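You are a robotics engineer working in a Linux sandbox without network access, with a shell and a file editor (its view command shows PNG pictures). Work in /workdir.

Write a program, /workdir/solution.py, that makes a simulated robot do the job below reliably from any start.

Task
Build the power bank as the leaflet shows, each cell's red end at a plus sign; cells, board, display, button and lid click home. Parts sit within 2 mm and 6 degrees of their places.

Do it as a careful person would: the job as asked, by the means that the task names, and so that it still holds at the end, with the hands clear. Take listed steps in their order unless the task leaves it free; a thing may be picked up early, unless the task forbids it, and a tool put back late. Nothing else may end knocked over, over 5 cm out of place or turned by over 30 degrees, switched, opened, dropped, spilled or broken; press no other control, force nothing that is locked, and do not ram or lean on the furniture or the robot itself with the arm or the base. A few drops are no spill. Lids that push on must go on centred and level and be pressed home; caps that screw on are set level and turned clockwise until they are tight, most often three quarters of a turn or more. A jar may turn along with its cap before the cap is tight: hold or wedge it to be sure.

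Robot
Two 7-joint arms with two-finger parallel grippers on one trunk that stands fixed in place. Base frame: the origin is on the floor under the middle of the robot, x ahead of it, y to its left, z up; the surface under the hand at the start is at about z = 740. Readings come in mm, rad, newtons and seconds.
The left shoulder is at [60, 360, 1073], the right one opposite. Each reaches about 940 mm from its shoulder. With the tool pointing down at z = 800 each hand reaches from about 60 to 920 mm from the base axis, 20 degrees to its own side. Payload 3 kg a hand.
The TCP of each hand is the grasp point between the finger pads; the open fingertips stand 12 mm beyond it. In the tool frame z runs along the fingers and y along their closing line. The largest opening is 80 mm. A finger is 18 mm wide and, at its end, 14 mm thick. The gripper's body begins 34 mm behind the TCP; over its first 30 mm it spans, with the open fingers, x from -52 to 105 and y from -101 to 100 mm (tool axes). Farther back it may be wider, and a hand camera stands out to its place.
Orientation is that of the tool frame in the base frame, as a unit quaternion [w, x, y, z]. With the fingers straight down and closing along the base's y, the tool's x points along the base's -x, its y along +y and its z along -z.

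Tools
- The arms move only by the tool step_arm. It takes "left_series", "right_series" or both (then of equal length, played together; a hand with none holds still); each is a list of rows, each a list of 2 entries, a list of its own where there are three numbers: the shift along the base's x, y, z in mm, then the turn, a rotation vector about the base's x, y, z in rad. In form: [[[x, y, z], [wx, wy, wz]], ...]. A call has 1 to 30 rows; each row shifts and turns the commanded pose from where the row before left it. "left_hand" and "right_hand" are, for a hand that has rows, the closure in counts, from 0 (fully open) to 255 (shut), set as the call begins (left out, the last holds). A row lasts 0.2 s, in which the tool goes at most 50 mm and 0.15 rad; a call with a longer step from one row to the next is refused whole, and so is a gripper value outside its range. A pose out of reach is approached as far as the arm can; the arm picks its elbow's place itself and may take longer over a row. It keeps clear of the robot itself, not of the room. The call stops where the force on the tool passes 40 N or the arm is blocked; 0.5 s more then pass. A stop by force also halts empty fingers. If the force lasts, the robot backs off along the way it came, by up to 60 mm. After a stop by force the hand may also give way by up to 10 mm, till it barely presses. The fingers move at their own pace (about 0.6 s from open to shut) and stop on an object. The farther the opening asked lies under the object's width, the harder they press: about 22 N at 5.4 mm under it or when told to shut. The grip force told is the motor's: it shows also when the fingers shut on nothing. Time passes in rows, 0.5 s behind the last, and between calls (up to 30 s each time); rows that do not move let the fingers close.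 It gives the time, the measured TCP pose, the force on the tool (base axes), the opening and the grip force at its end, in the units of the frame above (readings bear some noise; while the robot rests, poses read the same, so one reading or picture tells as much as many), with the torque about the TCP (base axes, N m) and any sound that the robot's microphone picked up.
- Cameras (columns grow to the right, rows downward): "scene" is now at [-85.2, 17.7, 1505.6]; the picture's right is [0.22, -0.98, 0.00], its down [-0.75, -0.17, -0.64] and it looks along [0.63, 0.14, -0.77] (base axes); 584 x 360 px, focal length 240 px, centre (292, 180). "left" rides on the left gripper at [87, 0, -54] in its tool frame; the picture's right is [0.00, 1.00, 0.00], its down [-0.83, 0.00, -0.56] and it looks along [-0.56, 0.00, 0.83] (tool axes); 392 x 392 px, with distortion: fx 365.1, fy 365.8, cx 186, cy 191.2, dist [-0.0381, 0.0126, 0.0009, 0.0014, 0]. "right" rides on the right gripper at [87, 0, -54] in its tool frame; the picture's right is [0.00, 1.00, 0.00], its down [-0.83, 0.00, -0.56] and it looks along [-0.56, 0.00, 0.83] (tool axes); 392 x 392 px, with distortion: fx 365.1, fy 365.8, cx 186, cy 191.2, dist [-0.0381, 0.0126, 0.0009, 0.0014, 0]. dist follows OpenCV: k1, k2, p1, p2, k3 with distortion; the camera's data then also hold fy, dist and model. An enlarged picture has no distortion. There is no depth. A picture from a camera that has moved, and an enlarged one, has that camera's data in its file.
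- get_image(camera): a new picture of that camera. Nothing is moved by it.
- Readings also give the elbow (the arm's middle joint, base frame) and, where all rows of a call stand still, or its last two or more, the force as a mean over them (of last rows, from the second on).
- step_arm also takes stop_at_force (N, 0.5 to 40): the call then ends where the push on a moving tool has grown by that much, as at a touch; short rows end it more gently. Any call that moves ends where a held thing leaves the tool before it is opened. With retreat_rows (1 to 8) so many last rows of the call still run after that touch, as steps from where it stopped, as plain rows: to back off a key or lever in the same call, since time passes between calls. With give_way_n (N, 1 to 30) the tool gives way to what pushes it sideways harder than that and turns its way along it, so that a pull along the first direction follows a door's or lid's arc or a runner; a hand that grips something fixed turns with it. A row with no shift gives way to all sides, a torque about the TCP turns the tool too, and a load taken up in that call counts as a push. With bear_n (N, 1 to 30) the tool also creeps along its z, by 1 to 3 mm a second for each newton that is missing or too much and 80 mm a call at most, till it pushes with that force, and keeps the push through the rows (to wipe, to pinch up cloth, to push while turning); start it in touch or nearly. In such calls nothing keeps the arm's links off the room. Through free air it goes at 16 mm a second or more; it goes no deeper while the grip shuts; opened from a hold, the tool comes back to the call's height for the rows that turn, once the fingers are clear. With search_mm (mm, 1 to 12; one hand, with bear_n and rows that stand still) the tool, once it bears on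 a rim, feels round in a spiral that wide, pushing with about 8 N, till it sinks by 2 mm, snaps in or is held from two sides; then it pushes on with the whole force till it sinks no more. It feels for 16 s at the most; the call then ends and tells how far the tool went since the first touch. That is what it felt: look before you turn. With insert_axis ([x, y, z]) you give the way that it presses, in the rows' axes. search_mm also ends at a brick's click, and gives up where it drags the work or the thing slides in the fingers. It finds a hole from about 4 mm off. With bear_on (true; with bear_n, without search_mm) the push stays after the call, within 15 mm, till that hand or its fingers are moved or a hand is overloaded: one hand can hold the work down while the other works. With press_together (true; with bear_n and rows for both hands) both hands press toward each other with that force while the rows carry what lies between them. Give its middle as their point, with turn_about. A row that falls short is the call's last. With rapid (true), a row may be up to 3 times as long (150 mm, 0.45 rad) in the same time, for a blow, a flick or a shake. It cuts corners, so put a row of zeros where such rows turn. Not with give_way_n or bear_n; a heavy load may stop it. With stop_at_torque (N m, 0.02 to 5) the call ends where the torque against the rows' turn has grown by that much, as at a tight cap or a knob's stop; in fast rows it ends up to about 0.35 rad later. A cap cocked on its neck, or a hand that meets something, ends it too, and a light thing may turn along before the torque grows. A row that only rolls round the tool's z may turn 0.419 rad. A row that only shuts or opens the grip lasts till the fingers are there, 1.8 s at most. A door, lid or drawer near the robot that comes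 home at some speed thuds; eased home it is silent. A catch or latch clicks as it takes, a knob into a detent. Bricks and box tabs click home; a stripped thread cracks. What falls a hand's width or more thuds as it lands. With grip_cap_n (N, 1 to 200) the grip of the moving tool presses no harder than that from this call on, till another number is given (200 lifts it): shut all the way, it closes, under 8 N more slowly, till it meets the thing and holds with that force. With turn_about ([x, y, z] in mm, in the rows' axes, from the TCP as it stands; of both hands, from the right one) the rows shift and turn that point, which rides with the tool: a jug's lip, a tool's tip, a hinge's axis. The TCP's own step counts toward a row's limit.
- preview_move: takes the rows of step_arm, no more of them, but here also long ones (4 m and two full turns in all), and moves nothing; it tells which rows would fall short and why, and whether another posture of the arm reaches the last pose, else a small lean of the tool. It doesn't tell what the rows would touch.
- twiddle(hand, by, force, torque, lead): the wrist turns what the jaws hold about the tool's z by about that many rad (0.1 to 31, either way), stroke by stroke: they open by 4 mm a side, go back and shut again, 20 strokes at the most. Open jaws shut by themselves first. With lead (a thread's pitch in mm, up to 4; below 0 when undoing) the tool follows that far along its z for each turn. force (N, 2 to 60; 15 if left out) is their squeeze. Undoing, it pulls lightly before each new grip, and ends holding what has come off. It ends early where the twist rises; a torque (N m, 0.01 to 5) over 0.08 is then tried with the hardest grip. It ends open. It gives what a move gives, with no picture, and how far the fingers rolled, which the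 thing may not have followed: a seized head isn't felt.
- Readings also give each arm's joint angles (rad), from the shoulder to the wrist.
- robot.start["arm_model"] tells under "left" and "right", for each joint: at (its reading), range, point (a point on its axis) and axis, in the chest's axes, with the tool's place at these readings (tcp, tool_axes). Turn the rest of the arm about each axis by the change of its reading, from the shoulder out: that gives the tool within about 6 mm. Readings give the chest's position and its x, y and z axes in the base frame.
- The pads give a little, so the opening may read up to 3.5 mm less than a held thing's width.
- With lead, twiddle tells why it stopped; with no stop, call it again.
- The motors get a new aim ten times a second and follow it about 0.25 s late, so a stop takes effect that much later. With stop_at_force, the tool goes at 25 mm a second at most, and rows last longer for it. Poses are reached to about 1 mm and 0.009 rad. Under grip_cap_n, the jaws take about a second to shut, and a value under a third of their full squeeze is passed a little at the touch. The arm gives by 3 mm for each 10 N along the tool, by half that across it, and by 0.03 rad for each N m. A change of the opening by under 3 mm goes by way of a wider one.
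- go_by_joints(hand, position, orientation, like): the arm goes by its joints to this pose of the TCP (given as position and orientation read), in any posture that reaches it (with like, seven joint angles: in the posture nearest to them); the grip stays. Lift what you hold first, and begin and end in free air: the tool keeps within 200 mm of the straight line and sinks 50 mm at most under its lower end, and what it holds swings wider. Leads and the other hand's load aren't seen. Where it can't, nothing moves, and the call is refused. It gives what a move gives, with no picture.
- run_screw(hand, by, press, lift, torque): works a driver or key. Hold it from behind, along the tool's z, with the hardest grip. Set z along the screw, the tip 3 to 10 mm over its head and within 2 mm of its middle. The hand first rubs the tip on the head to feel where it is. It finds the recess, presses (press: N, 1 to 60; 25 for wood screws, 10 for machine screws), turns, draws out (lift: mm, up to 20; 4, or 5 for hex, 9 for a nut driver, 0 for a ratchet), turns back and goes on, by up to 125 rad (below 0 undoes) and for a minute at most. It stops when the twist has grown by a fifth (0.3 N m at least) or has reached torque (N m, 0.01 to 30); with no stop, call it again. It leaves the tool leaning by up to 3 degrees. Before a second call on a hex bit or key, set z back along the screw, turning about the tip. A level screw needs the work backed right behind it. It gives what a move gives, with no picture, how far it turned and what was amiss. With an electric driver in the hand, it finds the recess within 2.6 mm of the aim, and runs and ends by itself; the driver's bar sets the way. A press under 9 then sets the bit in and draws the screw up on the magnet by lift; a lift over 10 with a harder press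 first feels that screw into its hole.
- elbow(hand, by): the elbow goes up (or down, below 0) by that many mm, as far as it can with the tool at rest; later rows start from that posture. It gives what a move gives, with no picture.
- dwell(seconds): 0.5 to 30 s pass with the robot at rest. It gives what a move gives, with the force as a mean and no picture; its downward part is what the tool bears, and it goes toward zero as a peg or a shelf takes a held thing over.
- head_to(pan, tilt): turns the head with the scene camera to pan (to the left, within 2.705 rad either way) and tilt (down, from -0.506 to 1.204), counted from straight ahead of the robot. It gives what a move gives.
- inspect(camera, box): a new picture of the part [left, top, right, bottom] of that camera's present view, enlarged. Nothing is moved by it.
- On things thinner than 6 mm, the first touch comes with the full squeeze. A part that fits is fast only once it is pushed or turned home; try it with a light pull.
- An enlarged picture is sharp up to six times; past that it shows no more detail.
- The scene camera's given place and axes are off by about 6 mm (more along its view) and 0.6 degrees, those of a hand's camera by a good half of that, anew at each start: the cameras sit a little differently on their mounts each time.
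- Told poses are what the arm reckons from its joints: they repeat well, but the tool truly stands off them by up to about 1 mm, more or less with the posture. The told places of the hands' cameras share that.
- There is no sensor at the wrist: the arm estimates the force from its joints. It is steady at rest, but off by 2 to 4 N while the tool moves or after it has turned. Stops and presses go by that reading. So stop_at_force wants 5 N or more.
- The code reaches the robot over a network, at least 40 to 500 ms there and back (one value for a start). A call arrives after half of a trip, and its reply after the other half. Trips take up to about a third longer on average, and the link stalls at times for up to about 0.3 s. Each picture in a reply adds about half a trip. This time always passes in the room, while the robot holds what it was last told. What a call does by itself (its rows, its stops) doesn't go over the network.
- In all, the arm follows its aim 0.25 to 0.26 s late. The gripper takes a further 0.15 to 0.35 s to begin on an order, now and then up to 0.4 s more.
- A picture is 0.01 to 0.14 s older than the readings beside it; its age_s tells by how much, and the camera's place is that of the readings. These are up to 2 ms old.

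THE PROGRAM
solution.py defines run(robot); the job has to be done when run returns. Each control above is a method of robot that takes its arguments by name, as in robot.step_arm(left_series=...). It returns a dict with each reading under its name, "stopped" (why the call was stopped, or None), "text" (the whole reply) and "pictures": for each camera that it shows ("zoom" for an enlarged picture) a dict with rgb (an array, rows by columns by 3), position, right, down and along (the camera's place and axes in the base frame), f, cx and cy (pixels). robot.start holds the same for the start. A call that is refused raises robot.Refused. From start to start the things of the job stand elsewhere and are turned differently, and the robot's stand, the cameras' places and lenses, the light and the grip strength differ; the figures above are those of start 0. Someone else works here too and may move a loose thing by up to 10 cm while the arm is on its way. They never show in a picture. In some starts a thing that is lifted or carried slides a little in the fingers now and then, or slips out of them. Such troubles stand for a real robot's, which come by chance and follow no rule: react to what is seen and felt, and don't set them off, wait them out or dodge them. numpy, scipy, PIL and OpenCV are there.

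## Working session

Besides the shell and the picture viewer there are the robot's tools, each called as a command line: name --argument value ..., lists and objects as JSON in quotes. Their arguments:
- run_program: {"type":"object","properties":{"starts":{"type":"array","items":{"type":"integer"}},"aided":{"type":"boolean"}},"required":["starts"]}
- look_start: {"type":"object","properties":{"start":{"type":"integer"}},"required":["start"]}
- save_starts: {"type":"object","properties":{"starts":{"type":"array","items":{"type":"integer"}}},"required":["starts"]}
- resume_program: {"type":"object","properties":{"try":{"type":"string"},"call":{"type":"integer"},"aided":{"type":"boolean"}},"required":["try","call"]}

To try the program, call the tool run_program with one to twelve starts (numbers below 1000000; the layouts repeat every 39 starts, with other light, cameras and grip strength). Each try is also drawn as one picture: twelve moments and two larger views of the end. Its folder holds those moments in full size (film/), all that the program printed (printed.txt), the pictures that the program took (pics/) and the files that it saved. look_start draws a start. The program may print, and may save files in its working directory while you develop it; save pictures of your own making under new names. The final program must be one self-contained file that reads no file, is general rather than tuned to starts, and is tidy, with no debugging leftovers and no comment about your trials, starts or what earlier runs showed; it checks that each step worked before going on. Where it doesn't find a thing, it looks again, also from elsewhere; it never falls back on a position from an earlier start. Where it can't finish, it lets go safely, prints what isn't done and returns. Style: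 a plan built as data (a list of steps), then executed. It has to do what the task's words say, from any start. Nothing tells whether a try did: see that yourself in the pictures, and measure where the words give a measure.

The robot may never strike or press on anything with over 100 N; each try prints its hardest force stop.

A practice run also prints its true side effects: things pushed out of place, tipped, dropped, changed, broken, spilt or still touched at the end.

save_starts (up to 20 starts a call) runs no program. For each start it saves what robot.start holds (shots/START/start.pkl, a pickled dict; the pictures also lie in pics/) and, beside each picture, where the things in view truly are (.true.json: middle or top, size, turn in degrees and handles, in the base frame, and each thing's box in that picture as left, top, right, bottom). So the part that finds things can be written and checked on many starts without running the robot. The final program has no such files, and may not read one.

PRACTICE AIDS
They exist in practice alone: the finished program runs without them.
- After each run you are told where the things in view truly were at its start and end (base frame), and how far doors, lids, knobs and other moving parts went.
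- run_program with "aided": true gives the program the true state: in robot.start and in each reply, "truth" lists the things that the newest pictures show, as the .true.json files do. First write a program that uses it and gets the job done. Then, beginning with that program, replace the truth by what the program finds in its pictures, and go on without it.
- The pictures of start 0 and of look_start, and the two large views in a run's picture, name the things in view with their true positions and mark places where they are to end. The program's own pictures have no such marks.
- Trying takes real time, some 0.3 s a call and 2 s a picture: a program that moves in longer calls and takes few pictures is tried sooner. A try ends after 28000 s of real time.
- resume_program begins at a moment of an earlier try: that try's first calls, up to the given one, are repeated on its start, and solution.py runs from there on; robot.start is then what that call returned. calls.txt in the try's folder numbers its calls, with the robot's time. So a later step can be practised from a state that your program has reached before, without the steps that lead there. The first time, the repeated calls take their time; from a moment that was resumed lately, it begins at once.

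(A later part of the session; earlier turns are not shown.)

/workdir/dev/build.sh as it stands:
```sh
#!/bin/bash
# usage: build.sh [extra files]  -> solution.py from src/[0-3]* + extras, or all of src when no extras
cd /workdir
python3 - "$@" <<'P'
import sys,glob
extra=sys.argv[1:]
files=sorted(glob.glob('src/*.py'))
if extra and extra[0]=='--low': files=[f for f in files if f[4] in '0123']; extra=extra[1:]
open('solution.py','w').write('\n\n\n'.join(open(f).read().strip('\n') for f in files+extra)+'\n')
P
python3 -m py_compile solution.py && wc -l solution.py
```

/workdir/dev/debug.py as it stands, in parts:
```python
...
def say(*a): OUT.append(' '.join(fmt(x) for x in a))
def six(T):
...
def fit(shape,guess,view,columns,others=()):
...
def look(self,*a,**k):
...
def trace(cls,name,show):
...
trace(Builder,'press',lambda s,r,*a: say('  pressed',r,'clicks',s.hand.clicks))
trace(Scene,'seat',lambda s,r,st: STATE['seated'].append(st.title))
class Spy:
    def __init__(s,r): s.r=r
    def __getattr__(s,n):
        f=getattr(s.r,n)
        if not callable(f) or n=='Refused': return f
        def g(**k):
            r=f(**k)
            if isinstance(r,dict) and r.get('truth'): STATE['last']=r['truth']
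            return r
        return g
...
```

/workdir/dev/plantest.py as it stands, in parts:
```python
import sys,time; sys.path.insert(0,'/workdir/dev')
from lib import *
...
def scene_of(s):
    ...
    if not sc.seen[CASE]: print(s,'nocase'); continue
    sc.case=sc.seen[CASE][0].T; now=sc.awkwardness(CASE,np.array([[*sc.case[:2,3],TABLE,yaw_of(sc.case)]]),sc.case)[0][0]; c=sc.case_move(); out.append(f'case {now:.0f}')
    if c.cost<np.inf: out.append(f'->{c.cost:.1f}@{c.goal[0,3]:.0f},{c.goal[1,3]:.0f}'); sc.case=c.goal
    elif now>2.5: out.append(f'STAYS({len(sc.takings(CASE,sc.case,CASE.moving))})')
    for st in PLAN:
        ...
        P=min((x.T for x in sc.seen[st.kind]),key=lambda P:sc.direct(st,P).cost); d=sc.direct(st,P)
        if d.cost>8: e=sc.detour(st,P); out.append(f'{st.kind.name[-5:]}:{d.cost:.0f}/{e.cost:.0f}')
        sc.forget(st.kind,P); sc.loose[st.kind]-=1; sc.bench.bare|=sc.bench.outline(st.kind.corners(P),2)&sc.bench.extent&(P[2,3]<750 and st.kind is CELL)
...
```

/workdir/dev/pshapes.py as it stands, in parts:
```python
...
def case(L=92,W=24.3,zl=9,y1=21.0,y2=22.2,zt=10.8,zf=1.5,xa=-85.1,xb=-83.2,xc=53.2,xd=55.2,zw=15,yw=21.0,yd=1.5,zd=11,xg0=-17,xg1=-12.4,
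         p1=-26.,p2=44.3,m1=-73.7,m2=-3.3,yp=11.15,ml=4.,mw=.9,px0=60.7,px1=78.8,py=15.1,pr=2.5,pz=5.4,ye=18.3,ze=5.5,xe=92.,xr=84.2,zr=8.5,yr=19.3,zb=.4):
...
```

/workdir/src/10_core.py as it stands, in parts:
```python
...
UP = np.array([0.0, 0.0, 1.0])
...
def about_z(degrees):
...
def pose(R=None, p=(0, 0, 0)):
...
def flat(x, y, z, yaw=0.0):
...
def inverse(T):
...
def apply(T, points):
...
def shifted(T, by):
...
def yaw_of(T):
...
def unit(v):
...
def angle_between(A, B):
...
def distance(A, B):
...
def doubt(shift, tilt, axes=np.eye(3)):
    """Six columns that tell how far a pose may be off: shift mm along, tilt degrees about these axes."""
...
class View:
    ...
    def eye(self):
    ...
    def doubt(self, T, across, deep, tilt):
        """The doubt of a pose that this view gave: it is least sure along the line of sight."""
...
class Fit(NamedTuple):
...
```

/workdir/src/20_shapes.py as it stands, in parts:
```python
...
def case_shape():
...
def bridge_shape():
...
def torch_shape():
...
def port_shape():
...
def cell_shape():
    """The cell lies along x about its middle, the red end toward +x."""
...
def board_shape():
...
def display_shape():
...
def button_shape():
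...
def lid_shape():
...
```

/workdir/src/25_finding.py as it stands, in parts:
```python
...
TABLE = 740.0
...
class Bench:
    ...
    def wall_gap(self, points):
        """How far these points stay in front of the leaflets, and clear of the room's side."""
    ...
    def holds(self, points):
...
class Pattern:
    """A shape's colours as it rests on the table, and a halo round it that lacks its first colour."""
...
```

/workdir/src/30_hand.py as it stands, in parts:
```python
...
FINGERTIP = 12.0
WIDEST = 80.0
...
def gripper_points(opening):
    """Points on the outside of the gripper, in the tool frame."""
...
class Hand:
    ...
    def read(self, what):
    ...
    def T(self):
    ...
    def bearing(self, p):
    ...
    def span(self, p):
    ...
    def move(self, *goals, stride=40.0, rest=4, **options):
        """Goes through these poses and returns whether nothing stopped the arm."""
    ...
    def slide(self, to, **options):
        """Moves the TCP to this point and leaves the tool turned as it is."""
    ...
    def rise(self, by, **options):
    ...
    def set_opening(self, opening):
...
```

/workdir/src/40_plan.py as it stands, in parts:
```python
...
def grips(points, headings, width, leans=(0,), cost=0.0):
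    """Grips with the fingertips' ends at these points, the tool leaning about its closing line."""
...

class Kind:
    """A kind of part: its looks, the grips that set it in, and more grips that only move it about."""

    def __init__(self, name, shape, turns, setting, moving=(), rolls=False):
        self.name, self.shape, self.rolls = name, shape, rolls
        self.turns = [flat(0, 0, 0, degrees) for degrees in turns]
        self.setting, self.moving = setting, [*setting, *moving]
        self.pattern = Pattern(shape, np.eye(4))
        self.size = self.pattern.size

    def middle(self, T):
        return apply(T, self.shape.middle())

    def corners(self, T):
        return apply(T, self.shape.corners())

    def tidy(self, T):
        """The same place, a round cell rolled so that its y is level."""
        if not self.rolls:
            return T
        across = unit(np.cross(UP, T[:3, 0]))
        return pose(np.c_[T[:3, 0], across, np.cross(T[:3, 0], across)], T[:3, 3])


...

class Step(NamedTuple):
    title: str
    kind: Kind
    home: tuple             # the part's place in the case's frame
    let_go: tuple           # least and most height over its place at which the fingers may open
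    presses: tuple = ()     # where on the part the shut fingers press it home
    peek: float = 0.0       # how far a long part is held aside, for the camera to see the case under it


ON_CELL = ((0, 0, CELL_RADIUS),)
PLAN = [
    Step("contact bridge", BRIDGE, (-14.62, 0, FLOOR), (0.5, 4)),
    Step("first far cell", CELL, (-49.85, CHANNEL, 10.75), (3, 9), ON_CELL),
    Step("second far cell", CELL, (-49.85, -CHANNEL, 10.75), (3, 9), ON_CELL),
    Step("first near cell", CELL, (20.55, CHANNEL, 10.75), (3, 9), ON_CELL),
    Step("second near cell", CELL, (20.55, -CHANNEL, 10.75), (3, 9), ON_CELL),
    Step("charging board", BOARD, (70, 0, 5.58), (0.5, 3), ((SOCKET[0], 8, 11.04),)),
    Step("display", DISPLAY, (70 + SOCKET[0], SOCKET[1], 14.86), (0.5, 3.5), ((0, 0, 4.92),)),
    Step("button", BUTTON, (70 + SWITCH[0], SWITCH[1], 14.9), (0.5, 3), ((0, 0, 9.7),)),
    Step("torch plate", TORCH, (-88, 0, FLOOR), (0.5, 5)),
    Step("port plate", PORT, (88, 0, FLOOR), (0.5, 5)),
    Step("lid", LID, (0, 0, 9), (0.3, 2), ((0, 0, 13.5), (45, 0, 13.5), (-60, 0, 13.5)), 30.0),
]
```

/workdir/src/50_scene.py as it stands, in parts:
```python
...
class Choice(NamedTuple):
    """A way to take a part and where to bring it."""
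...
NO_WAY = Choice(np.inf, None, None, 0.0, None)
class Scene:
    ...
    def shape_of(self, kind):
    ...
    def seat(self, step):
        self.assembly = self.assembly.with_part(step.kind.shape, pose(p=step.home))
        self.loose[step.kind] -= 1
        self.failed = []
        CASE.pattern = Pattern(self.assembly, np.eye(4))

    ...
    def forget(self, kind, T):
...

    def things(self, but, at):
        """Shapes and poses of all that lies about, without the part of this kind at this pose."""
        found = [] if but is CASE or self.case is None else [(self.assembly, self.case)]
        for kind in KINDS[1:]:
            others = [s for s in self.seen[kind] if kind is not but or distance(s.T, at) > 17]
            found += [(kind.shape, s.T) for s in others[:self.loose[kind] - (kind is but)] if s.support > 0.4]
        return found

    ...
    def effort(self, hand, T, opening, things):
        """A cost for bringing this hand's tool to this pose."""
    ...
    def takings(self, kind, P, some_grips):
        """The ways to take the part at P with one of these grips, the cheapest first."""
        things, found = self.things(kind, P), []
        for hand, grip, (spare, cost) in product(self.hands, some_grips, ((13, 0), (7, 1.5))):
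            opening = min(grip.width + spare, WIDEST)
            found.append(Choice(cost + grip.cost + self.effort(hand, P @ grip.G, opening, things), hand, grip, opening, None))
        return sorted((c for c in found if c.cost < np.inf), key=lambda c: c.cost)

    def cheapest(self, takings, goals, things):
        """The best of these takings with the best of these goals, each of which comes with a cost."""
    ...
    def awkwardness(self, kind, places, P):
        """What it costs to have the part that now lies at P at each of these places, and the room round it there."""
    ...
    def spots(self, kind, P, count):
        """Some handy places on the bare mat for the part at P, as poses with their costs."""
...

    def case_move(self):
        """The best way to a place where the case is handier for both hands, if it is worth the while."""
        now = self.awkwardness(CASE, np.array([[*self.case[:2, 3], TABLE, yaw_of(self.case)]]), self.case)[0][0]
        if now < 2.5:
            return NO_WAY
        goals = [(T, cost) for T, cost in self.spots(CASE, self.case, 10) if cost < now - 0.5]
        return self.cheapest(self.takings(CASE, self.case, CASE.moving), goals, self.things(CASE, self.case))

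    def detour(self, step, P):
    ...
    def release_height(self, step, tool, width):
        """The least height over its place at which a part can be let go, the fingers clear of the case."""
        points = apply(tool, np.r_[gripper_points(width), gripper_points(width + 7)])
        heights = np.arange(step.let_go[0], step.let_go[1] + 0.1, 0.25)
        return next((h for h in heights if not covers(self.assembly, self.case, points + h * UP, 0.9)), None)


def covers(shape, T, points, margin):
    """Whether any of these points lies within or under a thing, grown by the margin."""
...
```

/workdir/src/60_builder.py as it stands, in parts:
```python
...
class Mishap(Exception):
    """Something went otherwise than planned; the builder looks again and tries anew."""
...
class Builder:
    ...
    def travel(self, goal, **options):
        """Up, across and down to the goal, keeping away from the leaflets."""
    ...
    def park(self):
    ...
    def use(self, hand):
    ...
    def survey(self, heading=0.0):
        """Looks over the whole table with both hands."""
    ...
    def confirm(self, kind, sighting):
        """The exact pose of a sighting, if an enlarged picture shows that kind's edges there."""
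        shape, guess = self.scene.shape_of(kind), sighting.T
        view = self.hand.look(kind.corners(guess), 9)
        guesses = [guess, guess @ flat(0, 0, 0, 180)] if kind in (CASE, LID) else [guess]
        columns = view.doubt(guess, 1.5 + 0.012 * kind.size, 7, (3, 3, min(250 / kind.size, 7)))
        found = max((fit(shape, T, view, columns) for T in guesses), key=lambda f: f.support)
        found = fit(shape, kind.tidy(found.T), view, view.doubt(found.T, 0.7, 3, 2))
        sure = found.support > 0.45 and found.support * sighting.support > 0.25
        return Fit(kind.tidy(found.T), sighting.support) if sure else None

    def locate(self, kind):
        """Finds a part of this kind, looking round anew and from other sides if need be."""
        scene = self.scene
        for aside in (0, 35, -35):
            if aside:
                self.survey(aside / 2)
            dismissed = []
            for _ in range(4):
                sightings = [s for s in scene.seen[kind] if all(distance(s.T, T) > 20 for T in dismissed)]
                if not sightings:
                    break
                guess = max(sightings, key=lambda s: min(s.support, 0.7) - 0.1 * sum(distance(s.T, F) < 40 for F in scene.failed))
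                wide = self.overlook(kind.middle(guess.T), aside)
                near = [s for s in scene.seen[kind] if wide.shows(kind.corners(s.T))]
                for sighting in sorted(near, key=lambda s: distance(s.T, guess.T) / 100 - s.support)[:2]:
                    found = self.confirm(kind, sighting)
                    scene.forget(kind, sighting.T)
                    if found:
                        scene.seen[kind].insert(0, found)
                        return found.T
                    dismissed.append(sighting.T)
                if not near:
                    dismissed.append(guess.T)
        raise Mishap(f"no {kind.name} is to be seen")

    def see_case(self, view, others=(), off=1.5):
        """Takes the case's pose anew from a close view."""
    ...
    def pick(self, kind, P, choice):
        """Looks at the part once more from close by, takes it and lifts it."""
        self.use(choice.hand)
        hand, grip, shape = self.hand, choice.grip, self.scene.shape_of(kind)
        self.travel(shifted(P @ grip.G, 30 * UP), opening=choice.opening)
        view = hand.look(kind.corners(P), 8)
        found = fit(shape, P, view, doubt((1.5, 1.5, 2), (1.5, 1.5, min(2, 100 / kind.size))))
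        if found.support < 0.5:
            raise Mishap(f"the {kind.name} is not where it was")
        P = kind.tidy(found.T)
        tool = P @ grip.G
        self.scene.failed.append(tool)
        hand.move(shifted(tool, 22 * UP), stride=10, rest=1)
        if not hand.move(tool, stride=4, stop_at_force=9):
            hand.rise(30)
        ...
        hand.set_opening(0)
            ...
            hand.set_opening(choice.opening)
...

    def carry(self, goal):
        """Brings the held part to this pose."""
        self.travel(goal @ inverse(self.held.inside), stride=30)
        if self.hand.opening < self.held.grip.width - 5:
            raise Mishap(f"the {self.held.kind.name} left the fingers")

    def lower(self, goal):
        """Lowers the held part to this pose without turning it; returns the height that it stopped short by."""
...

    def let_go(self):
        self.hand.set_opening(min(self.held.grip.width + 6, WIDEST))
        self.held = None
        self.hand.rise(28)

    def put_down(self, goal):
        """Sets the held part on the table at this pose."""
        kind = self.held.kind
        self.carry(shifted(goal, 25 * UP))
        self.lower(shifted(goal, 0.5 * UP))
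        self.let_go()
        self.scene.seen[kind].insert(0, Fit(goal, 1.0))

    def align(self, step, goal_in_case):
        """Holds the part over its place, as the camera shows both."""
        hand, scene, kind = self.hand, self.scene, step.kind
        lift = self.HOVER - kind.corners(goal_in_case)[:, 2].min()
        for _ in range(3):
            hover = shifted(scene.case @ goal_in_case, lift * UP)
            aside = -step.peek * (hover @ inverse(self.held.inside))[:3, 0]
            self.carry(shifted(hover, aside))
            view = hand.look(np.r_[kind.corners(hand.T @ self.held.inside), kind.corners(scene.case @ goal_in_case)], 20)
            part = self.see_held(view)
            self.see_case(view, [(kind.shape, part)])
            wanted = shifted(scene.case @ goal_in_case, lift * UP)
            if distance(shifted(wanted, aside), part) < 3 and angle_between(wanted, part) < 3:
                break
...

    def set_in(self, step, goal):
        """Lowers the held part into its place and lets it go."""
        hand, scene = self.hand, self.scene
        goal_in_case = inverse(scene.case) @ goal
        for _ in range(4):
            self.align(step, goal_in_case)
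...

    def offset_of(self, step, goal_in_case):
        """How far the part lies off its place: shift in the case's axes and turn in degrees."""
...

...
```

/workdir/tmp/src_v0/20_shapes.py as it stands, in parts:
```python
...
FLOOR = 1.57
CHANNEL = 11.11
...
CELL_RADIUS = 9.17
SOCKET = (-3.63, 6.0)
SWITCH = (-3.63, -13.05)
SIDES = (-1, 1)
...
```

View /workdir/tmp/v.png

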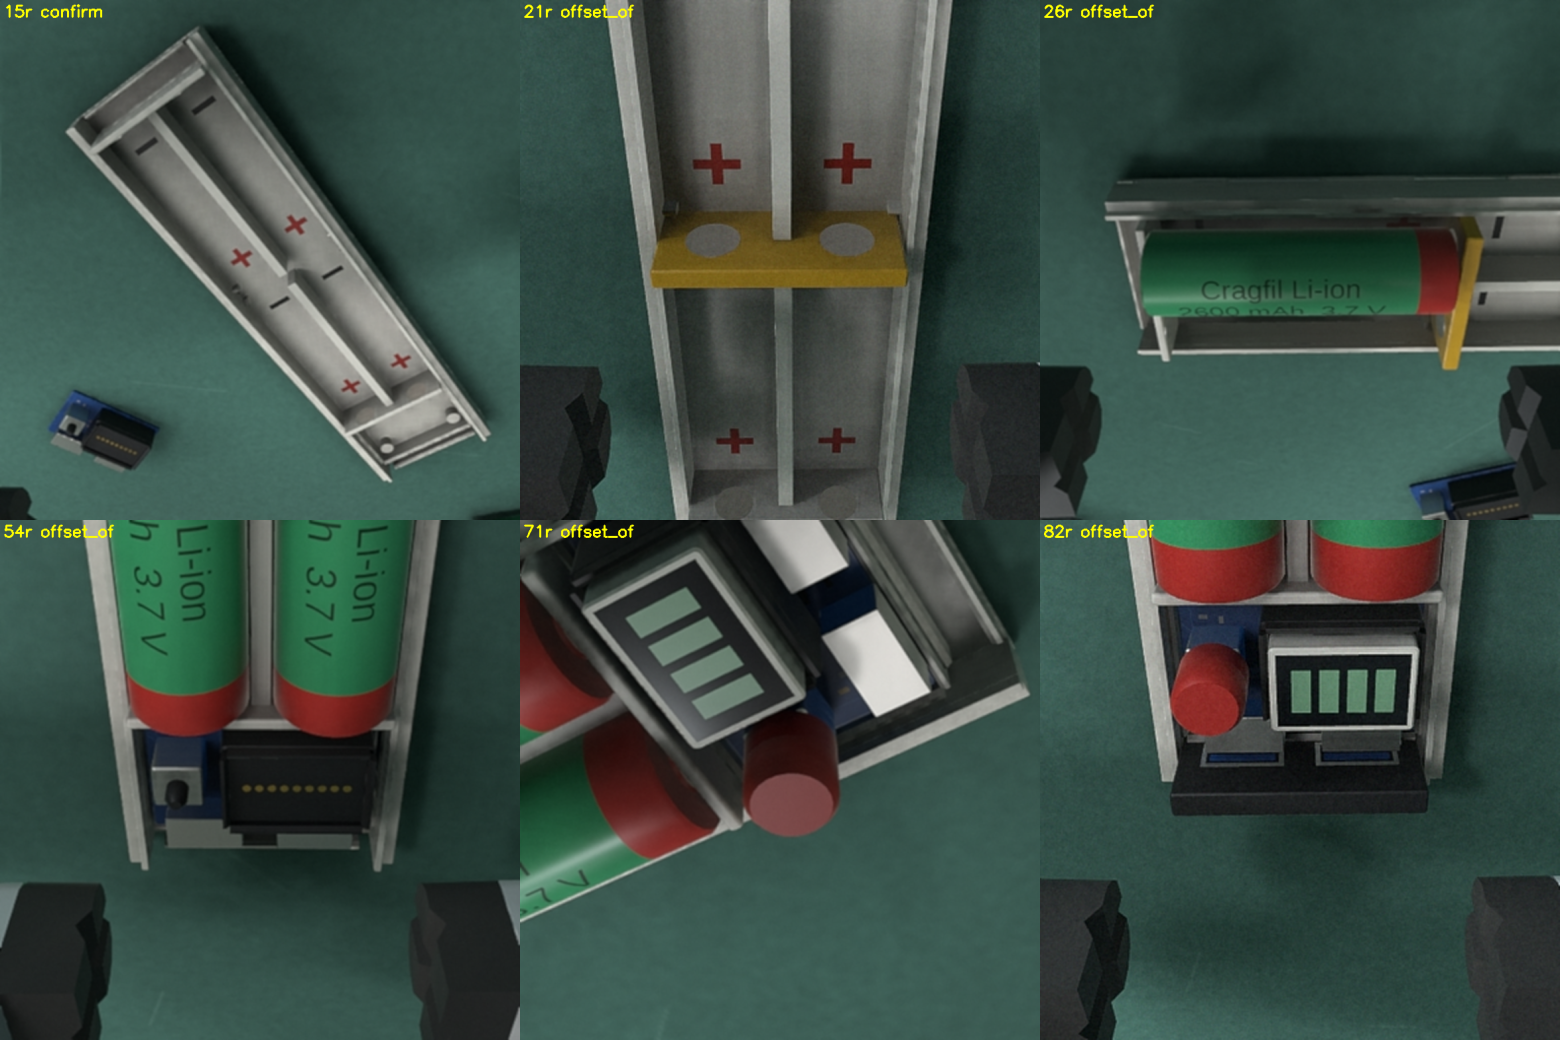

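```bash
cd /workdir && grep -v "fit#\|confirm\|survey\|calib" runs/015_start26/trace.txt | grep -v "play.*()$" | cut -c1-150 | head -130
```

```text
===== contact bridge t=52
  picked contact bridge right cost 0.04 w 39.80 twist 9.19
  inhand [-0.16 -0.03 1.25 -0.04 -3.71 -0.40]
  inhand [-0.32 -0.04 1.42 -0.11 -3.69 -0.46]
  aligned [-0.13 0.05 26.79 0.21 -0.02 0.03]
  release at 1.50
  lowered [-0.03 0.24 0.59 0.21 -0.02 0.03]
  offset ([0.26 -0.40 -0.94] 0.32) clicks 0
===== first far cell t=96
  picked cell left cost 1.66 w 63.70 twist 141.78
  inhand [-0.09 -1.08 -0.69 0.02 0.20 0.01]
  aligned [-0.08 0.21 26.02 -0.16 -0.04 -0.40]
  release at 4.50
  lowered [-0.06 0.09 0.82 -0.16 -0.04 -0.40]
  offset ([-0.36 -1.02 5.66] 0.62) clicks 0
      play t=144 [506.6 49.20 772.2] aim [506.6 49.20 772.2] F [-2.30 0.30 1.30] w 0.00 stopped in row 12 (left hand): the force on the tool changed (
  pressed (-0.10) clicks 1
  offset ([-0.47 -0.43 -1.05] 0.55) clicks 1
===== second far cell t=146
  picked cell left cost 0.04 w 63.70 twist -68.84
  inhand [-0.20 0.09 0.20 -0.50 0.41 -0.69]
  aligned [-0.83 0.14 26.81 0.12 0.27 0.47]
  release at 5.25
  lowered [0.29 -0.21 0.67 0.12 0.27 0.47]
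  offset ([0.02 -1.03 5.52] 0.88) clicks 0
      play t=187 [513.1 27.21 772.0] aim [513.1 27.21 772.0] F [0.70 -0.90 1.10] w 0.00 stopped in row 13 (left hand): the force on the tool changed (
  pressed (-0.27) clicks 1
  offset ([-0.59 2.03 2.03] 2.41) clicks 1
===== first near cell t=190
  !! pick the cell is not where it was
===== first near cell t=202
  picked cell left cost 0.42 w 64.10 twist -127.45
  inhand [-0.30 0.45 1.26 -0.70 0.62 0.17]
  aligned [0.37 0.59 25.86 -0.08 -0.17 -0.51]
  release at 8.50
  lowered [0.45 0.89 -0.04 -0.08 -0.17 -0.51]
  offset ([0.61 -1.18 6.13] 0.31) clicks 0
      play t=254 [574.0 69.65 772.1] aim [574.0 69.65 772.1] F [-1.30 0.70 0.40] w 0.00 stopped in row 14 (left hand): the force on the tool changed (
  pressed (-0.56) clicks 1
  offset ([0.56 -0.30 -0.91] 0.58) clicks 1
===== second near cell t=257
  picked cell left cost 0.00 w 63.90 twist -2.75
  inhand [-0.13 -0.19 0.15 -0.48 -0.40 -0.14]
  aligned [-0.94 -0.22 26.27 -0.19 0.19 0.04]
  release at 6.50
  lowered [0.90 0.07 0.27 -0.19 0.19 0.04]
  offset ([0.23 -0.92 6.48] 0.98) clicks 0
      play t=295 [580.9 48.75 771.8] aim [580.9 48.75 771.8] F [-0.40 1.10 0.10] w 0.00 stopped in row 14 (left hand): the force on the tool changed (
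  pressed (-0.02) clicks 1
  offset ([0.52 -0.69 -0.78] 2.08) clicks 1
===== charging board t=298
  picked charging board left cost 0.10 w 33.80 twist 28.50
  inhand [0.11 -0.04 0.33 0.57 -0.13 -0.14]
  aligned [0.18 -0.33 21.74 -0.64 -0.22 0.09]
  release at 1.00
  lowered [0.36 -0.26 0.14 -0.64 -0.22 0.09]
  offset ([-0.29 -0.21 1.71] 1.03) clicks 0
      play t=336 [619.4 78.95 769.6] aim [619.4 78.95 769.6] F [-1.00 0.70 0.60] w 0.00 stopped in row 13 (left hand): the force on the tool changed (
  pressed (0.48) clicks 1
  offset ([-0.56 0.19 0.74] 0.28) clicks 1
===== display t=339
  picked display right cost 0.04 w 19.80 twist 11.01
  inhand [-0.20 0.09 1.15 0.68 -1.55 0.18]
  aligned [-0.11 0.04 13.23 -0.16 -0.03 -0.18]
  release at None
  lowered [-0.12 -0.47 0.16 -0.04 -0.08 -0.29]
===== display t=379
  picked display right cost 0.03 w 19.80 twist 11.34
  inhand [0.02 -0.00 0.53 -0.18 -0.48 -0.16]
  aligned [-0.30 -0.08 13.12 0.03 -0.05 0.09]
  release at 3.25
  lowered [0.27 0.13 0.07 0.03 -0.05 0.09]
  offset ([0.74 0.09 1.06] 0.76) clicks 0
      play t=417 [622.0 77.03 772.8] aim [622.0 77.03 772.8] F [-0.40 -0.30 1.90] w 0.00 stopped in row 14 (right hand): the force on the tool change 
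  pressed (0.66) clicks 1
  offset ([0.13 -0.07 -0.06] 0.77) clicks 1
===== button t=420
  picked button left cost 0.00 w 9.20 twist 2.95
  inhand [0.30 0.48 0.80 0.19 0.04 0.13]
  aligned [0.46 -0.18 12.49 -0.05 -0.09 -0.18]
  release at 1.75
  lowered [0.31 -0.42 0.64 -0.05 -0.09 -0.18]
  offset ([0.76 -0.68 1.11] 1.12) clicks 0
      play t=462 [624.5 59.29 776.9] aim [624.5 59.29 776.9] F [0.80 -0.70 2.10] w 0.00 stopped in row 13 (left hand): the force on the tool changed (
  pressed (1.12) clicks 1
  offset ([0.10 -0.21 -0.57] 0.17) clicks 1
===== torch plate t=465
  picked torch plate right cost 0.04 w 39.80 twist 16.14
  inhand [-0.25 0.14 0.68 0.39 2.63 0.09]
  aligned [0.58 0.21 26.58 -0.31 0.00 -0.06]
  release at 4.25
  lowered [0.43 0.20 0.33 -0.31 0.00 -0.06]
  offset ([0.10 -0.03 -0.79] 0.50) clicks 0
===== port plate t=501
  picked port plate right cost 0.04 w 39.80 twist 12.70
  inhand [-0.74 0.05 0.91 0.14 3.09 0.12]
  inhand [-0.69 0.07 1.01 0.16 3.38 0.07]
  aligned [0.55 -0.03 26.32 -0.26 -0.09 0.10]
  release at 1.00
  lowered [-0.21 0.02 0.02 -0.26 -0.09 0.10]
  offset ([0.37 -0.27 -0.54] 2.54) clicks 0
===== lid t=535
===== lid t=538
```

```bash
cd /workdir && cp -r src tmp/src_v1 && python3 - <<'P'
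import re
def sub(f,a,b,n=1):
    s=open(f).read(); assert a in s,(f,a); open(f,'w').write(s.replace(a,b) if n==0 else s.replace(a,b,n))
f='src/40_plan.py'
s=open(f).read()
i=s.index('class Kind:'); j=s.index('class Step(')
s=s[:i]+'''def hooks(shape):
    """Places for the shut fingers behind each side of a part, to pull it toward the hand's camera."""
    corners, found = shape.corners(), []
    for heading, lean in product(range(0, 360, 90), (0, -15, -28)):
        behind = about_z(heading)[:, 0]
        gap = (corners @ behind).max() + 13 - 20 * np.tan(np.radians(lean))
        found += grips([gap * behind + (corners[:, 2].min() + 3) * UP], (heading,), 0.0, (lean,))
    return found


class Kind:
    """A kind of part: its looks, the grips that set it in, and more grips that only move it about."""

    def __init__(self, name, shape, turns, setting, moving=(), round_about=None):
        self.name, self.shape, self.round_about = name, shape, round_about
        self.turns = [flat(0, 0, 0, degrees) for degrees in turns]
        self.setting, self.moving, self.hooks = setting, [*setting, *moving], hooks(shape)
        self.pattern = Pattern(shape, np.eye(4))
        self.size = self.pattern.size

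    def middle(self, T):
        return apply(T, self.shape.middle())

    def corners(self, T):
        return apply(T, self.shape.corners())

    def tidy(self, T):
        """The same place, a round cell rolled so that its y is level."""
        if self.round_about != 0:
            return T
        across = unit(np.cross(UP, T[:3, 0]))
        return pose(np.c_[T[:3, 0], across, np.cross(T[:3, 0], across)], T[:3, 3])

    def degrees_between(self, A, B):
        """How far two poses of this part are turned apart, of all turns that show."""
        if self.round_about is None:
            return min(angle_between(A, B @ turned) for turned in self.turns)
        return np.degrees(np.arccos(np.clip(A[:3, self.round_about] @ B[:3, self.round_about], -1, 1)))


ACROSS, ALONG, ROUND = (0, 180), (90, 270), range(0, 360, 30)
LEANS = (-28, -20, -10, 0, 10, 20, 28)


def plate(name, shape):
    return Kind(name, shape, (0, 180), grips([(0, 0, 10.5)], ACROSS, 40.6),
                grips([(0, 0, 10.5)], ACROSS, 40.6, LEANS) + grips([(0, 0, 10.5)], ALONG, 4.4, LEANS, 1))


CASE = Kind("case", case_shape(), (0,), [], grips([(x, 0, 2.0) for x in (-15, -45, 30)], ACROSS, 48.6, LEANS)
            + grips([(x, k * CHANNEL, 7.5) for x in (54.8, -84) for k in SIDES], ALONG, 2.0, LEANS, 4))
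BRIDGE, TORCH, PORT = plate("contact bridge", bridge_shape()), plate("torch plate", torch_shape()), plate("port plate", port_shape())
CELL = Kind("cell", cell_shape(), (0,), grips([(0, 0, 3.5)], ALONG, 65.0),
            grips([(x, 0, -4.5) for x in (-20, 0, 20)], ACROSS, 18.3, LEANS, 0.5) + grips([(0, 0, -1.0)], ALONG, 65.0, LEANS), round_about=0)
BOARD = Kind("charging board", board_shape(), (0,), grips([(-3.6, 0.5, 5.8)], ACROSS, 35.0),
             grips([(-3.6, 0.5, 3.0)], ACROSS, 35.0, LEANS) + grips([(0.4, 6, 3.0)], ALONG, 25.0, LEANS, 0.5))
DISPLAY = Kind("display", display_shape(), (0, 180), grips([(0, 0, 2.0)], ACROSS, 21.0),
               grips([(0, 0, 1.5)], ACROSS, 21.0, LEANS) + grips([(0, 0, 1.5)], ALONG, 13.9, LEANS, 0.5))
BUTTON = Kind("button", button_shape(), range(0, 360, 90), grips([(0, 0, 5.0)], ROUND, 10.4),
              grips([(0, 0, 3.0)], ROUND, 10.4, LEANS), round_about=2)
LID = Kind("lid", lid_shape(), (0,), grips([(55, 0, 5.0)], (180,), 48.3) + grips([(-55, 0, 5.0)], (0,), 48.3, cost=0.5),
           grips([(x, 0, 3.0) for x in (-55, 0, 55)], ACROSS, 48.3, LEANS, 0.5))
KINDS = (CASE, LID, CELL, PORT, BOARD, BRIDGE, TORCH, DISPLAY, BUTTON)


'''+s[j:]
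s=s.replace('(3, 9), ON_CELL','(5.5, 11), ON_CELL').replace('BOARD, (70, 0, 5.58), (0.5, 3)','BOARD, (69.7, 0, 5.58), (1, 3)')
s=s.replace('(70 + SOCKET[0], SOCKET[1], 14.86), (0.5, 3.5)','(69.8 + SOCKET[0], SOCKET[1], 14.86), (1, 5.5)').replace('(70 + SWITCH[0], SWITCH[1], 14.9), (0.5, 3)','(69.8 + SWITCH[0], SWITCH[1], 14.9), (1, 4)')
s=s.replace('FLOOR), (0.5, 5))','FLOOR), (1, 6.5))').replace('FLOOR), (0.5, 4))','FLOOR), (1, 5))').replace('(0.3, 2),','(1, 3),')
open(f,'w').write(s)

f='src/50_scene.py'
sub(f,'''        things, found = self.things(kind, P), []
        for hand, grip, (spare, cost) in product(self.hands, some_grips, ((13, 0), (7, 1.5))):
            opening = min(grip.width + spare, WIDEST)
            found.append(Choice(cost + grip.cost + self.effort(hand, P @ grip.G, opening, things), hand, grip, opening, None))
''','''        things, found = self.things(kind, P), []
        for grip, (spare, cost) in product(some_grips, ((13, 0), (7, 1.5))):
            opening = min(grip.width + spare, WIDEST)
            if not covers(self.shape_of(kind), np.eye(4), apply(grip.G, gripper_points(opening)), 0.3):
                found += [Choice(cost + grip.cost + self.effort(hand, P @ grip.G, opening, things), hand, grip, opening, None)
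                          for hand in self.hands]
''')
sub(f,'''    def case_move(self):
        """The best way to a place where the case is handier for both hands, if it is worth the while."""
        now = self.awkwardness(CASE, np.array([[*self.case[:2, 3], TABLE, yaw_of(self.case)]]), self.case)[0][0]
        if now < 2.5:
            return NO_WAY
        goals = [(T, cost) for T, cost in self.spots(CASE, self.case, 10) if cost < now - 0.5]
        return self.cheapest(self.takings(CASE, self.case, CASE.moving), goals, self.things(CASE, self.case))
''','''    def unhandiness(self, kind, T, P):
        return self.awkwardness(kind, np.array([[*kind.middle(T)[:2], TABLE, yaw_of(T)]]), P)[0][0]

    def case_move(self):
        """The best way to a place where the case is handier for both hands."""
        now = self.unhandiness(CASE, self.case, self.case)
        goals = [(T, cost) for T, cost in self.spots(CASE, self.case, 10) if cost < now - 0.5]
        return self.cheapest(self.takings(CASE, self.case, CASE.moving), goals, self.things(CASE, self.case))

    def pull(self, kind, P):
        """The best way to draw a part that no grip can take toward the robot."""
        things, found = self.things(kind, P), [NO_WAY]
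        for hand, hook in product(self.hands, kind.hooks):
            tool = P @ hook.G
            way = unit(tool[:3, 0] * [1, 1, 0])
            if way[0] < -0.5:
                goal = shifted(P, 40 * way)
                cost = hook.cost + self.effort(hand, tool, 0, things) + self.unhandiness(kind, goal, P) / 4 + 4 * (1 + way[0])
                found.append(Choice(cost, hand, hook, 0.0, goal))
        return min(found, key=lambda c: c.cost)
''')
s=open('dev/plantest.py').read()
s=s.replace("c=sc.case_move();","c=sc.case_move() if now>2.5 else NO_WAY;").replace("out.append(f'->{c.cost:.1f}@","out.append(f'w{c.grip.width:.0f}->{c.cost:.1f}@").replace("CASE.moving))})')","CASE.moving))},pull {sc.pull(CASE,sc.case).cost:.0f})')").replace("{d.cost:.0f}/{e.cost:.0f}'","{d.cost:.0f}/{e.cost:.0f}/{sc.pull(st.kind,P).cost:.0f}'")
open('dev/plantest.py','w').write(s)
P
(python3 dev/plantest.py $(seq 0 19) > tmp/a.txt & python3 dev/plantest.py $(seq 20 38) > tmp/b.txt; wait); cat tmp/a.txt tmp/b.txt
```

```text
0 case 16 w49->0.3@627,134 cell:30/2/32 cell:30/1/3 cell:inf/2/4 2s | 1 case 34 w49->0.8@488,92 ridge:inf/2/inf plate:inf/2/inf plate:inf/2/inf 1s | 2 case 35 w49->1.1@446,8 1s | 3 case 15 w49->0.2@670,8 1s | 4 case 34 w2->5.5@474,148 1s | 5 case 29 w49->0.8@502,176 ridge:inf/1/4 cell:inf/inf/inf plate:inf/2/inf plate:inf/2/inf 2s | 6 case 0 ridge:inf/2/inf cell:inf/3/inf plate:inf/2/inf plate:inf/2/inf 1s | 7 case 7 w49->0.3@642,8 1s | 8 case 1 0s | 9 case 110 w49->1.0@558,-104 ridge:inf/3/inf cell:inf/2/inf plate:inf/3/inf 2s | 10 case 83 w2->5.0@572,176 ridge:inf/1/2 cell:inf/inf/inf plate:inf/2/inf plate:inf/1/5 2s | 11 case 81 w2->5.3@446,218 ridge:inf/2/4 plate:inf/2/inf plate:inf/2/inf 1s | 12 case 106 w2->5.0@670,-20 ridge:inf/3/inf cell:inf/2/inf splay:inf/1/2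 plate:inf/inf/inf plate:inf/inf/inf 2s | 13 case 8 w49->0.4@628,-62 ridge:inf/1/2 cell:inf/2/inf 2s | 14 case 115 w2->6.0@502,8 ridge:inf/inf/inf plate:inf/2/inf 1s | 15 case 20 w2->4.9@628,-34 1s | 16 case 42 w49->1.3@488,-132 cell:inf/1/inf cell:inf/2/inf cell:inf/inf/inf lid:inf/1/0 2s | 17 case 112 w49->1.2@502,-90 1s | 18 case 1 0s | 19 case 0 lid:inf/1/0 1s | 20 case 10 w49->0.2@642,106 cell:inf/2/4 1s | 21 case 82 w2->5.3@544,64 1s | 22 case 17 w49->0.5@628,8 cell:inf/1/inf 1s | 23 case 46 w49->1.3@460,120 cell:inf/2/inf 1s | 24 case 10 w49->1.4@445,-20 1s | 25 case 56 w2->6.0@404,-62 cell:inf/2/5 1s | 26 case 0 lid:inf/inf/2 0s | 27 case 24 w49->0.4@670,-48 1s | 28 case 1 0s | 29 case 102 STAYS(0,pull inf) ridge:inf/inf/inf cell:inf/inf/2 cell:inf/inf/2 cell:inf/inf/2 cell:inf/inf/inf board:inf/inf/1 splay:inf/inf/2 utton:inf/inf/2 plate:inf/inf/inf plate:inf/inf/inf lid:inf/inf/1 5s | 30 case 0 cell:inf/1/3 1s | 31 case 0 cell:inf/1/5 lid:inf/1/0 1s | 32 case 25 w49->0.3@670,8 cell:30/1/2 cell:inf/3/inf board:inf/inf/inf 2s | 33 case 29 w49->0.6@614,22 1s | 34 case 0 0s | 35 case 2 cell:inf/1/inf cell:inf/inf/inf 1s | 36 case 7 w49->0.2@670,-20 ridge:inf/2/inf 1s | 37 case 53 w49->0.7@628,-118 1s | 38 case 29 w49->0.4@628,134 plate:inf/1/3 plate:inf/1/3 1s | 
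```

```bash
cd /workdir && cat > tmp/q.py <<'P'
import sys; sys.path.insert(0,'/workdir/dev')
from plantest import *
for s in (5,10,12,14,16,29,32,35,23,9):
    sc=scene_of(s); print('layout',s,'front',sc.bench.front,'left',sc.bench.left,'foot',sc.bench.foot.min())
    for k in KINDS:
        for x in sc.seen[k]:
            t=sc.takings(k,x.T,k.moving)
            if not t or t[0].cost>3.5 and k is not CASE:
                m=k.middle(x.T); print('   ',k.name,m,round(yaw_of(x.T)),[round(h.span(m)) for h in sc.hands],[round(h.bearing(m)) for h in sc.hands],'gap',sc.bench.wall_gap(m[None]), t and t[0].cost)
P
python3 tmp/q.py
```

```text
layout 5 front 356 left 470 foot 815.0
    cell [806. 167. 749.] -91 [913, 771] [35, -15] gap [12.24] []
layout 10 front 356 left 470 foot 815.0
    cell [810. 227. 749.] -152 [952, 762] [38, -10] gap [8.24] []
layout 12 front 356 left 470 foot 815.0
    port plate [ 795. -103.  753.] -55 [779, 869] [19, -32] gap [24.68] []
    torch plate [ 819. -138.  753.] -55 [791, 908] [16, -33] gap [0.68] []
layout 14 front 356 left 470 foot 815.0
    contact bridge [ 831. -168.  752.] -115 [795, 934] [14, -34] gap [-11.68] []
layout 16 front 356 left 470 foot 815.0
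    cell [879. 279. 752.] 71 [1039, 823] [38, -6] gap [121.32] []
layout 29 front 356 left 470 foot 815.0
    case [831.   -57.   747.19] 93 [828, 877] [21, -28] gap [-13.41] []
layout 32 front 356 left 470 foot 815.0
    charging board [836.  24. 747.] -2 [866, 846] [26, -23] gap [-18.48] []
layout 35 front 356 left 470 foot 815.0
    cell [829. 227. 751.] -149 [967, 780] [37, -10] gap [-10.04] []
layout 23 front 356 left 470 foot 815.0
layout 9 front 356 left 470 foot 815.0
```

```bash
cd /workdir && python3 - <<'P'
def sub(f,a,b,n=1):
    s=open(f).read(); assert a in s,(f,a); open(f,'w').write(s.replace(a,b) if n==0 else s.replace(a,b,n))
f='src/60_builder.py'
s=open(f).read()
i=s.index('    def offset_of(')
s=s[:i]+'''    def offset_of(self, step, goal_in_case, height, unsure):
        """How far the part lies beside and over its place, in mm, and how far it is turned from it, in degrees."""
        scene, kind = self.scene, step.kind
        goal = scene.case @ goal_in_case
        view = self.hand.look(kind.corners(goal), 20)
        columns = doubt((1, 1, unsure), min(3, 200 / kind.size))
        found = fit(kind.shape, shifted(goal, height * UP), view, columns, [(scene.assembly, scene.case)])
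        self.see_case(view, [(kind.shape, found.T)])
        if found.support < 0.4:
            raise Mishap(f"the {kind.name} does not show in its place")
        part = inverse(scene.case) @ found.T
        shift = kind.middle(part) - kind.middle(goal_in_case)
        return np.linalg.norm(shift[:2]), shift[2], kind.degrees_between(part, goal_in_case)

    def press(self, step, force):
        """Presses on the part with shut fingers; returns how far over its place it stays."""
        hand, proud = self.hand, []
        hand.set_opening(0)
        for point in step.presses:
            end = apply(self.scene.case @ pose(p=step.home), point) + FINGERTIP * UP
            hand.slide(end + 11 * UP, stride=15, rest=1)
            hand.slide(end - 11 * UP, stride=1.5, stop_at_force=force)
            proud.append(hand.T[2, 3] - end[2])
            hand.slide(end + 14 * UP, stride=8, rest=0)
        return max(proud)

    def finish(self, step, goal_in_case):
        """Presses the part home, till it has clicked if it is one that clicks, and sees that it sits in its place."""
        hand, kind, watch = self.hand, step.kind, self.hand.aim
        beside, over, turned = self.offset_of(step, goal_in_case, step.rests, 2)
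        for force in (14, 22, 32):
            if beside > 3 or turned > 12:
                break
            if hand.clicks < step.clicks or over > 1.5:
                over = self.press(step, force if step.clicks else force / 2)
                hand.move(watch, stride=10, opening=50)
                beside, _, turned = self.offset_of(step, goal_in_case, np.clip(over, 0, 8), 0.5)
            if hand.clicks >= step.clicks and beside < 1.8 and over < 2 and turned < 5:
                return
        raise Mishap(f"the {kind.name} does not sit in its place")

    # ---- the plan

    def shift(self, kind, P, choice):
        """Brings a part elsewhere on the table as chosen, or else pulls it nearer."""
        if choice.cost < np.inf:
            self.pick(kind, P, choice)
            self.put_down(choice.goal)
        else:
            self.pull(kind, P, self.scene.pull(kind, P))

    def settle_case(self):
        """Finds the case and, if it lies awkwardly, moves it to where the hands can work on it."""
        scene = self.scene
        for _ in range(4):
            scene.case = self.locate(CASE)
            now = scene.unhandiness(CASE, scene.case, scene.case)
            choice = scene.case_move() if now > 2.5 else NO_WAY
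            if choice.cost > 25 and now < 15:
                return
            P, scene.case = scene.case, None
            self.shift(CASE, P, choice)
        raise Mishap("the case cannot be brought within reach")

    def fetch(self, step):
        """Finds a part for this step, and a way to bring it straight to its place; moves it first if there is none."""
        scene, kind = self.scene, step.kind
        for _ in range(4):
            P = self.locate(kind, lambda T: -9 if scene.on_case(kind, T) else min(scene.direct(step, T).cost, 9))
            direct = scene.direct(step, P)
            detour = scene.detour(step, P) if direct.cost > 9 else NO_WAY
            if direct.cost < detour.cost + 9:
                return P, direct
            self.shift(kind, P, detour)
        raise Mishap(f"no hand can bring the {kind.name} to the case")

    def do(self, step):
        """One try at a step of the plan."""
        scene = self.scene
        if scene.case is None:
            self.settle_case()
        P, choice = self.fetch(step)
        goal_in_case = inverse(scene.case) @ choice.goal
        self.pick(step.kind, P, choice)
        self.hand.clicks = 0
        self.set_in(step, goal_in_case)
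        self.finish(step, goal_in_case)
        scene.seat(step)

    def recover(self):
        """Frees the hand after a mishap, setting down what it still holds."""
        if self.held and self.hand.opening > 1.5:
            self.put_down(self.held.origin)
        self.held = None

    def build(self):
        self.survey()
        for step in PLAN:
            for _ in range(3):
                try:
                    self.do(step)
                    break
                except Mishap as mishap:
                    print(f"{step.title}: {mishap}")
                    self.recover()
            else:
                break
        self.park()


def run(robot):
    Builder(robot).build()
'''
open(f,'w').write(s)
sub(f,'''    def set_in(self, step, goal):
        """Lowers the held part into its place and lets it go."""
        hand, scene = self.hand, self.scene
        goal_in_case = inverse(scene.case) @ goal
''','''    def set_in(self, step, goal_in_case):
        """Lowers the held part into its place and lets it go."""
        hand, scene = self.hand, self.scene
''')
sub(f,'''                self.let_go()
                return goal_in_case
''','''                return self.let_go(goal)
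''')
sub(f,'''    def let_go(self):
        self.hand.set_opening(min(self.held.grip.width + 6, WIDEST))
        self.held = None
''','''    def let_go(self, place):
        self.hand.set_opening(min(self.held.grip.width + 6, WIDEST))
        self.scene.seen[self.held.kind].insert(0, Fit(place, 1.0))
        self.held = None
''')
sub(f,'''        kind = self.held.kind
        self.carry(shifted(goal, 25 * UP))
        self.lower(shifted(goal, 0.5 * UP))
        self.let_go()
        self.scene.seen[kind].insert(0, Fit(goal, 1.0))
''','''        self.carry(shifted(goal, 25 * UP))
        self.lower(goal)
        self.let_go(goal)

    def pull(self, kind, P, choice):
        """Sets the shut fingers behind a part and draws it along the table."""
        if choice.cost == np.inf:
            raise Mishap(f"no hand can reach the {kind.name}")
        self.use(choice.hand)
        hand, tool = self.hand, P @ choice.grip.G
        self.travel(shifted(tool, 25 * UP), opening=0)
        if hand.move(tool, stride=3, stop_at_force=7):
            hand.move(choice.goal @ choice.grip.G, stride=3, stop_at_force=9)
            hand.slide(hand.aim[:3, 3] + 4 * unit(P[:3, 3] - choice.goal[:3, 3]), rest=1)
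        else:
            self.scene.failed.append(tool)
        hand.rise(30)
''')
sub(f,"if self.hand.opening < self.held.grip.width - 5:\n            raise Mishap(f\"the {self.held.kind.name} left","if self.hand.opening < 0.5 * self.held.grip.width - 1.2:\n            raise Mishap(f\"the {self.held.kind.name} left")
sub(f,'''    def locate(self, kind):
        """Finds a part of this kind, looking round anew and from other sides if need be."""
''','''    def locate(self, kind, cost=lambda T: 0):
        """Finds a part of this kind, a cheap one if there are several; looks round anew and from other sides if need be."""
''')
sub(f,"min(s.support, 0.7) - 0.1 * sum(distance(s.T, F) < 40 for F in scene.failed))","min(s.support, 0.7) - 0.01 * cost(s.T))")
sub(f,'''        found = max((fit(shape, T, view, columns) for T in guesses), key=lambda f: f.support)
        found = fit(shape, kind.tidy(found.T), view, view.doubt(found.T, 0.7, 3, 2))
''','''        others = self.scene.hiders(kind, guess)
        found = max((fit(shape, T, view, columns, others) for T in guesses), key=lambda f: f.support)
        found = fit(shape, kind.tidy(found.T), view, view.doubt(found.T, 0.7, 3, 2), others)
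''')
sub(f,"(1.5, 1.5, min(2, 100 / kind.size))))","(1.5, 1.5, min(2, 100 / kind.size))), self.scene.hiders(kind, P))")
f='src/50_scene.py'
sub(f,'''    def things(self, but, at):''','''    def on_case(self, kind, T):
        """Whether a loose part at this pose lies in or on the case."""
        return self.case is not None and (np.abs(apply(inverse(self.case), kind.middle(T))[:2]) < (95, 25)).all()

    def hiders(self, kind, T):
        return [(self.assembly, self.case)] if kind is not CASE and self.on_case(kind, T) else []

    def things(self, but, at):''')
sub(f,'''        self.loose[step.kind] -= 1
''','''        self.loose[step.kind] -= 1
        self.forget(step.kind, self.case @ pose(p=step.home))
''')
f='src/40_plan.py'
s=open(f).read(); i=s.index('class Step(')
s=s[:i]+'''class Step(NamedTuple):
    title: str
    kind: Kind
    home: tuple             # the part's place in the case's frame
    rests: float            # how far over that place it comes to rest before it is pressed
    presses: tuple          # where on the part the shut fingers press it home
    clicks: bool = True
    peek: float = 0.0       # how far a long part is held aside, for the camera to see the case under it


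ON_CELL = ((0, 0, CELL_RADIUS),)
BOARD_X = 69.7
PLAN = [
    Step("contact bridge", BRIDGE, (-14.62, 0, FLOOR), 0, ((0, 0, 16.15),), clicks=False),
    Step("first far cell", CELL, (-49.85, CHANNEL, 10.75), 5.5, ON_CELL),
    Step("second far cell", CELL, (-49.85, -CHANNEL, 10.75), 5.5, ON_CELL),
    Step("first near cell", CELL, (20.55, CHANNEL, 10.75), 5.5, ON_CELL),
    Step("second near cell", CELL, (20.55, -CHANNEL, 10.75), 5.5, ON_CELL),
    Step("charging board", BOARD, (BOARD_X, 0, 5.58), 1, ((SOCKET[0], 8, 11.1),)),
    Step("display", DISPLAY, (BOARD_X + SOCKET[0], SOCKET[1], 14.86), 1, ((0, 0, 5.0),)),
    Step("button", BUTTON, (BOARD_X + SWITCH[0], SWITCH[1], 14.9), 1, ((0, 0, 9.7),)),
    Step("torch plate", TORCH, (-88, 0, FLOOR), 0, ((0, 0, 18.05),), clicks=False),
    Step("port plate", PORT, (88, 0, FLOOR), 0, ((0, 0, 18.05),), clicks=False),
    Step("lid", LID, (0, 0, 9), 1, ((0, 0, 13.5), (45, 0, 13.5), (-60, 0, 13.5)), peek=30.0),
]
'''
open(f,'w').write(s)
sub('src/50_scene.py',"heights = np.arange(step.let_go[0], step.let_go[1] + 0.1, 0.25)","heights = max(step.rests, 1) + np.arange(0, 6, 0.25)")
f='dev/debug.py'
sub(f,"trace(Scene,'seat'","trace(Builder,'shift',lambda s,r,k,P,c: say('  shifted',k.name,c.cost,c.goal is not None and six(c.goal)))\ntrace(Builder,'pull',lambda s,r,k,P,c: say('  pulled',k.name,c.cost,six(c.goal)))\ntrace(Builder,'finish',lambda *a: 0)\ntrace(Builder,'carry',lambda *a: 0)\ntrace(Builder,'fetch',lambda *a: 0)\ntrace(Builder,'locate',lambda *a: 0)\ntrace(Builder,'travel',lambda *a: 0)\ntrace(Builder,'settle_case',lambda s,r: say('  case at',six(s.scene.case)))\ntrace(Builder,'see_case',lambda *a: 0)\ntrace(Builder,'set_in',lambda *a: 0)\ntrace(Scene,'seat'")
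sub(f,"class Spy:","_survey=Builder.survey\ndef survey(self,*a):\n    _survey(self,*a); sc=self.scene\n    if 'bench' not in STATE: STATE['bench']=1; pickle.dump((sc.bench.__dict__,{k.name:[(x.T,x.support) for x in v] for k,v in sc.seen.items()}),open('bench.pkl','wb'))\nBuilder.survey=survey\nclass Spy:")
P
cat > dev/tr.sh <<'P'
#!/bin/bash
# tr.sh RUN [from-regex]: compact trace
grep -v "fit#\|confirm\|survey\|calib\|release at\|force on the tool changed" /workdir/runs/$1*/trace.txt | grep -v "play.*()$" | cut -c1-170 | sed -n "/${2:-.}/,\$p"
P
chmod +x dev/tr.sh; dev/build.sh dev/debug.py
```

```text
1663 solution.py
```

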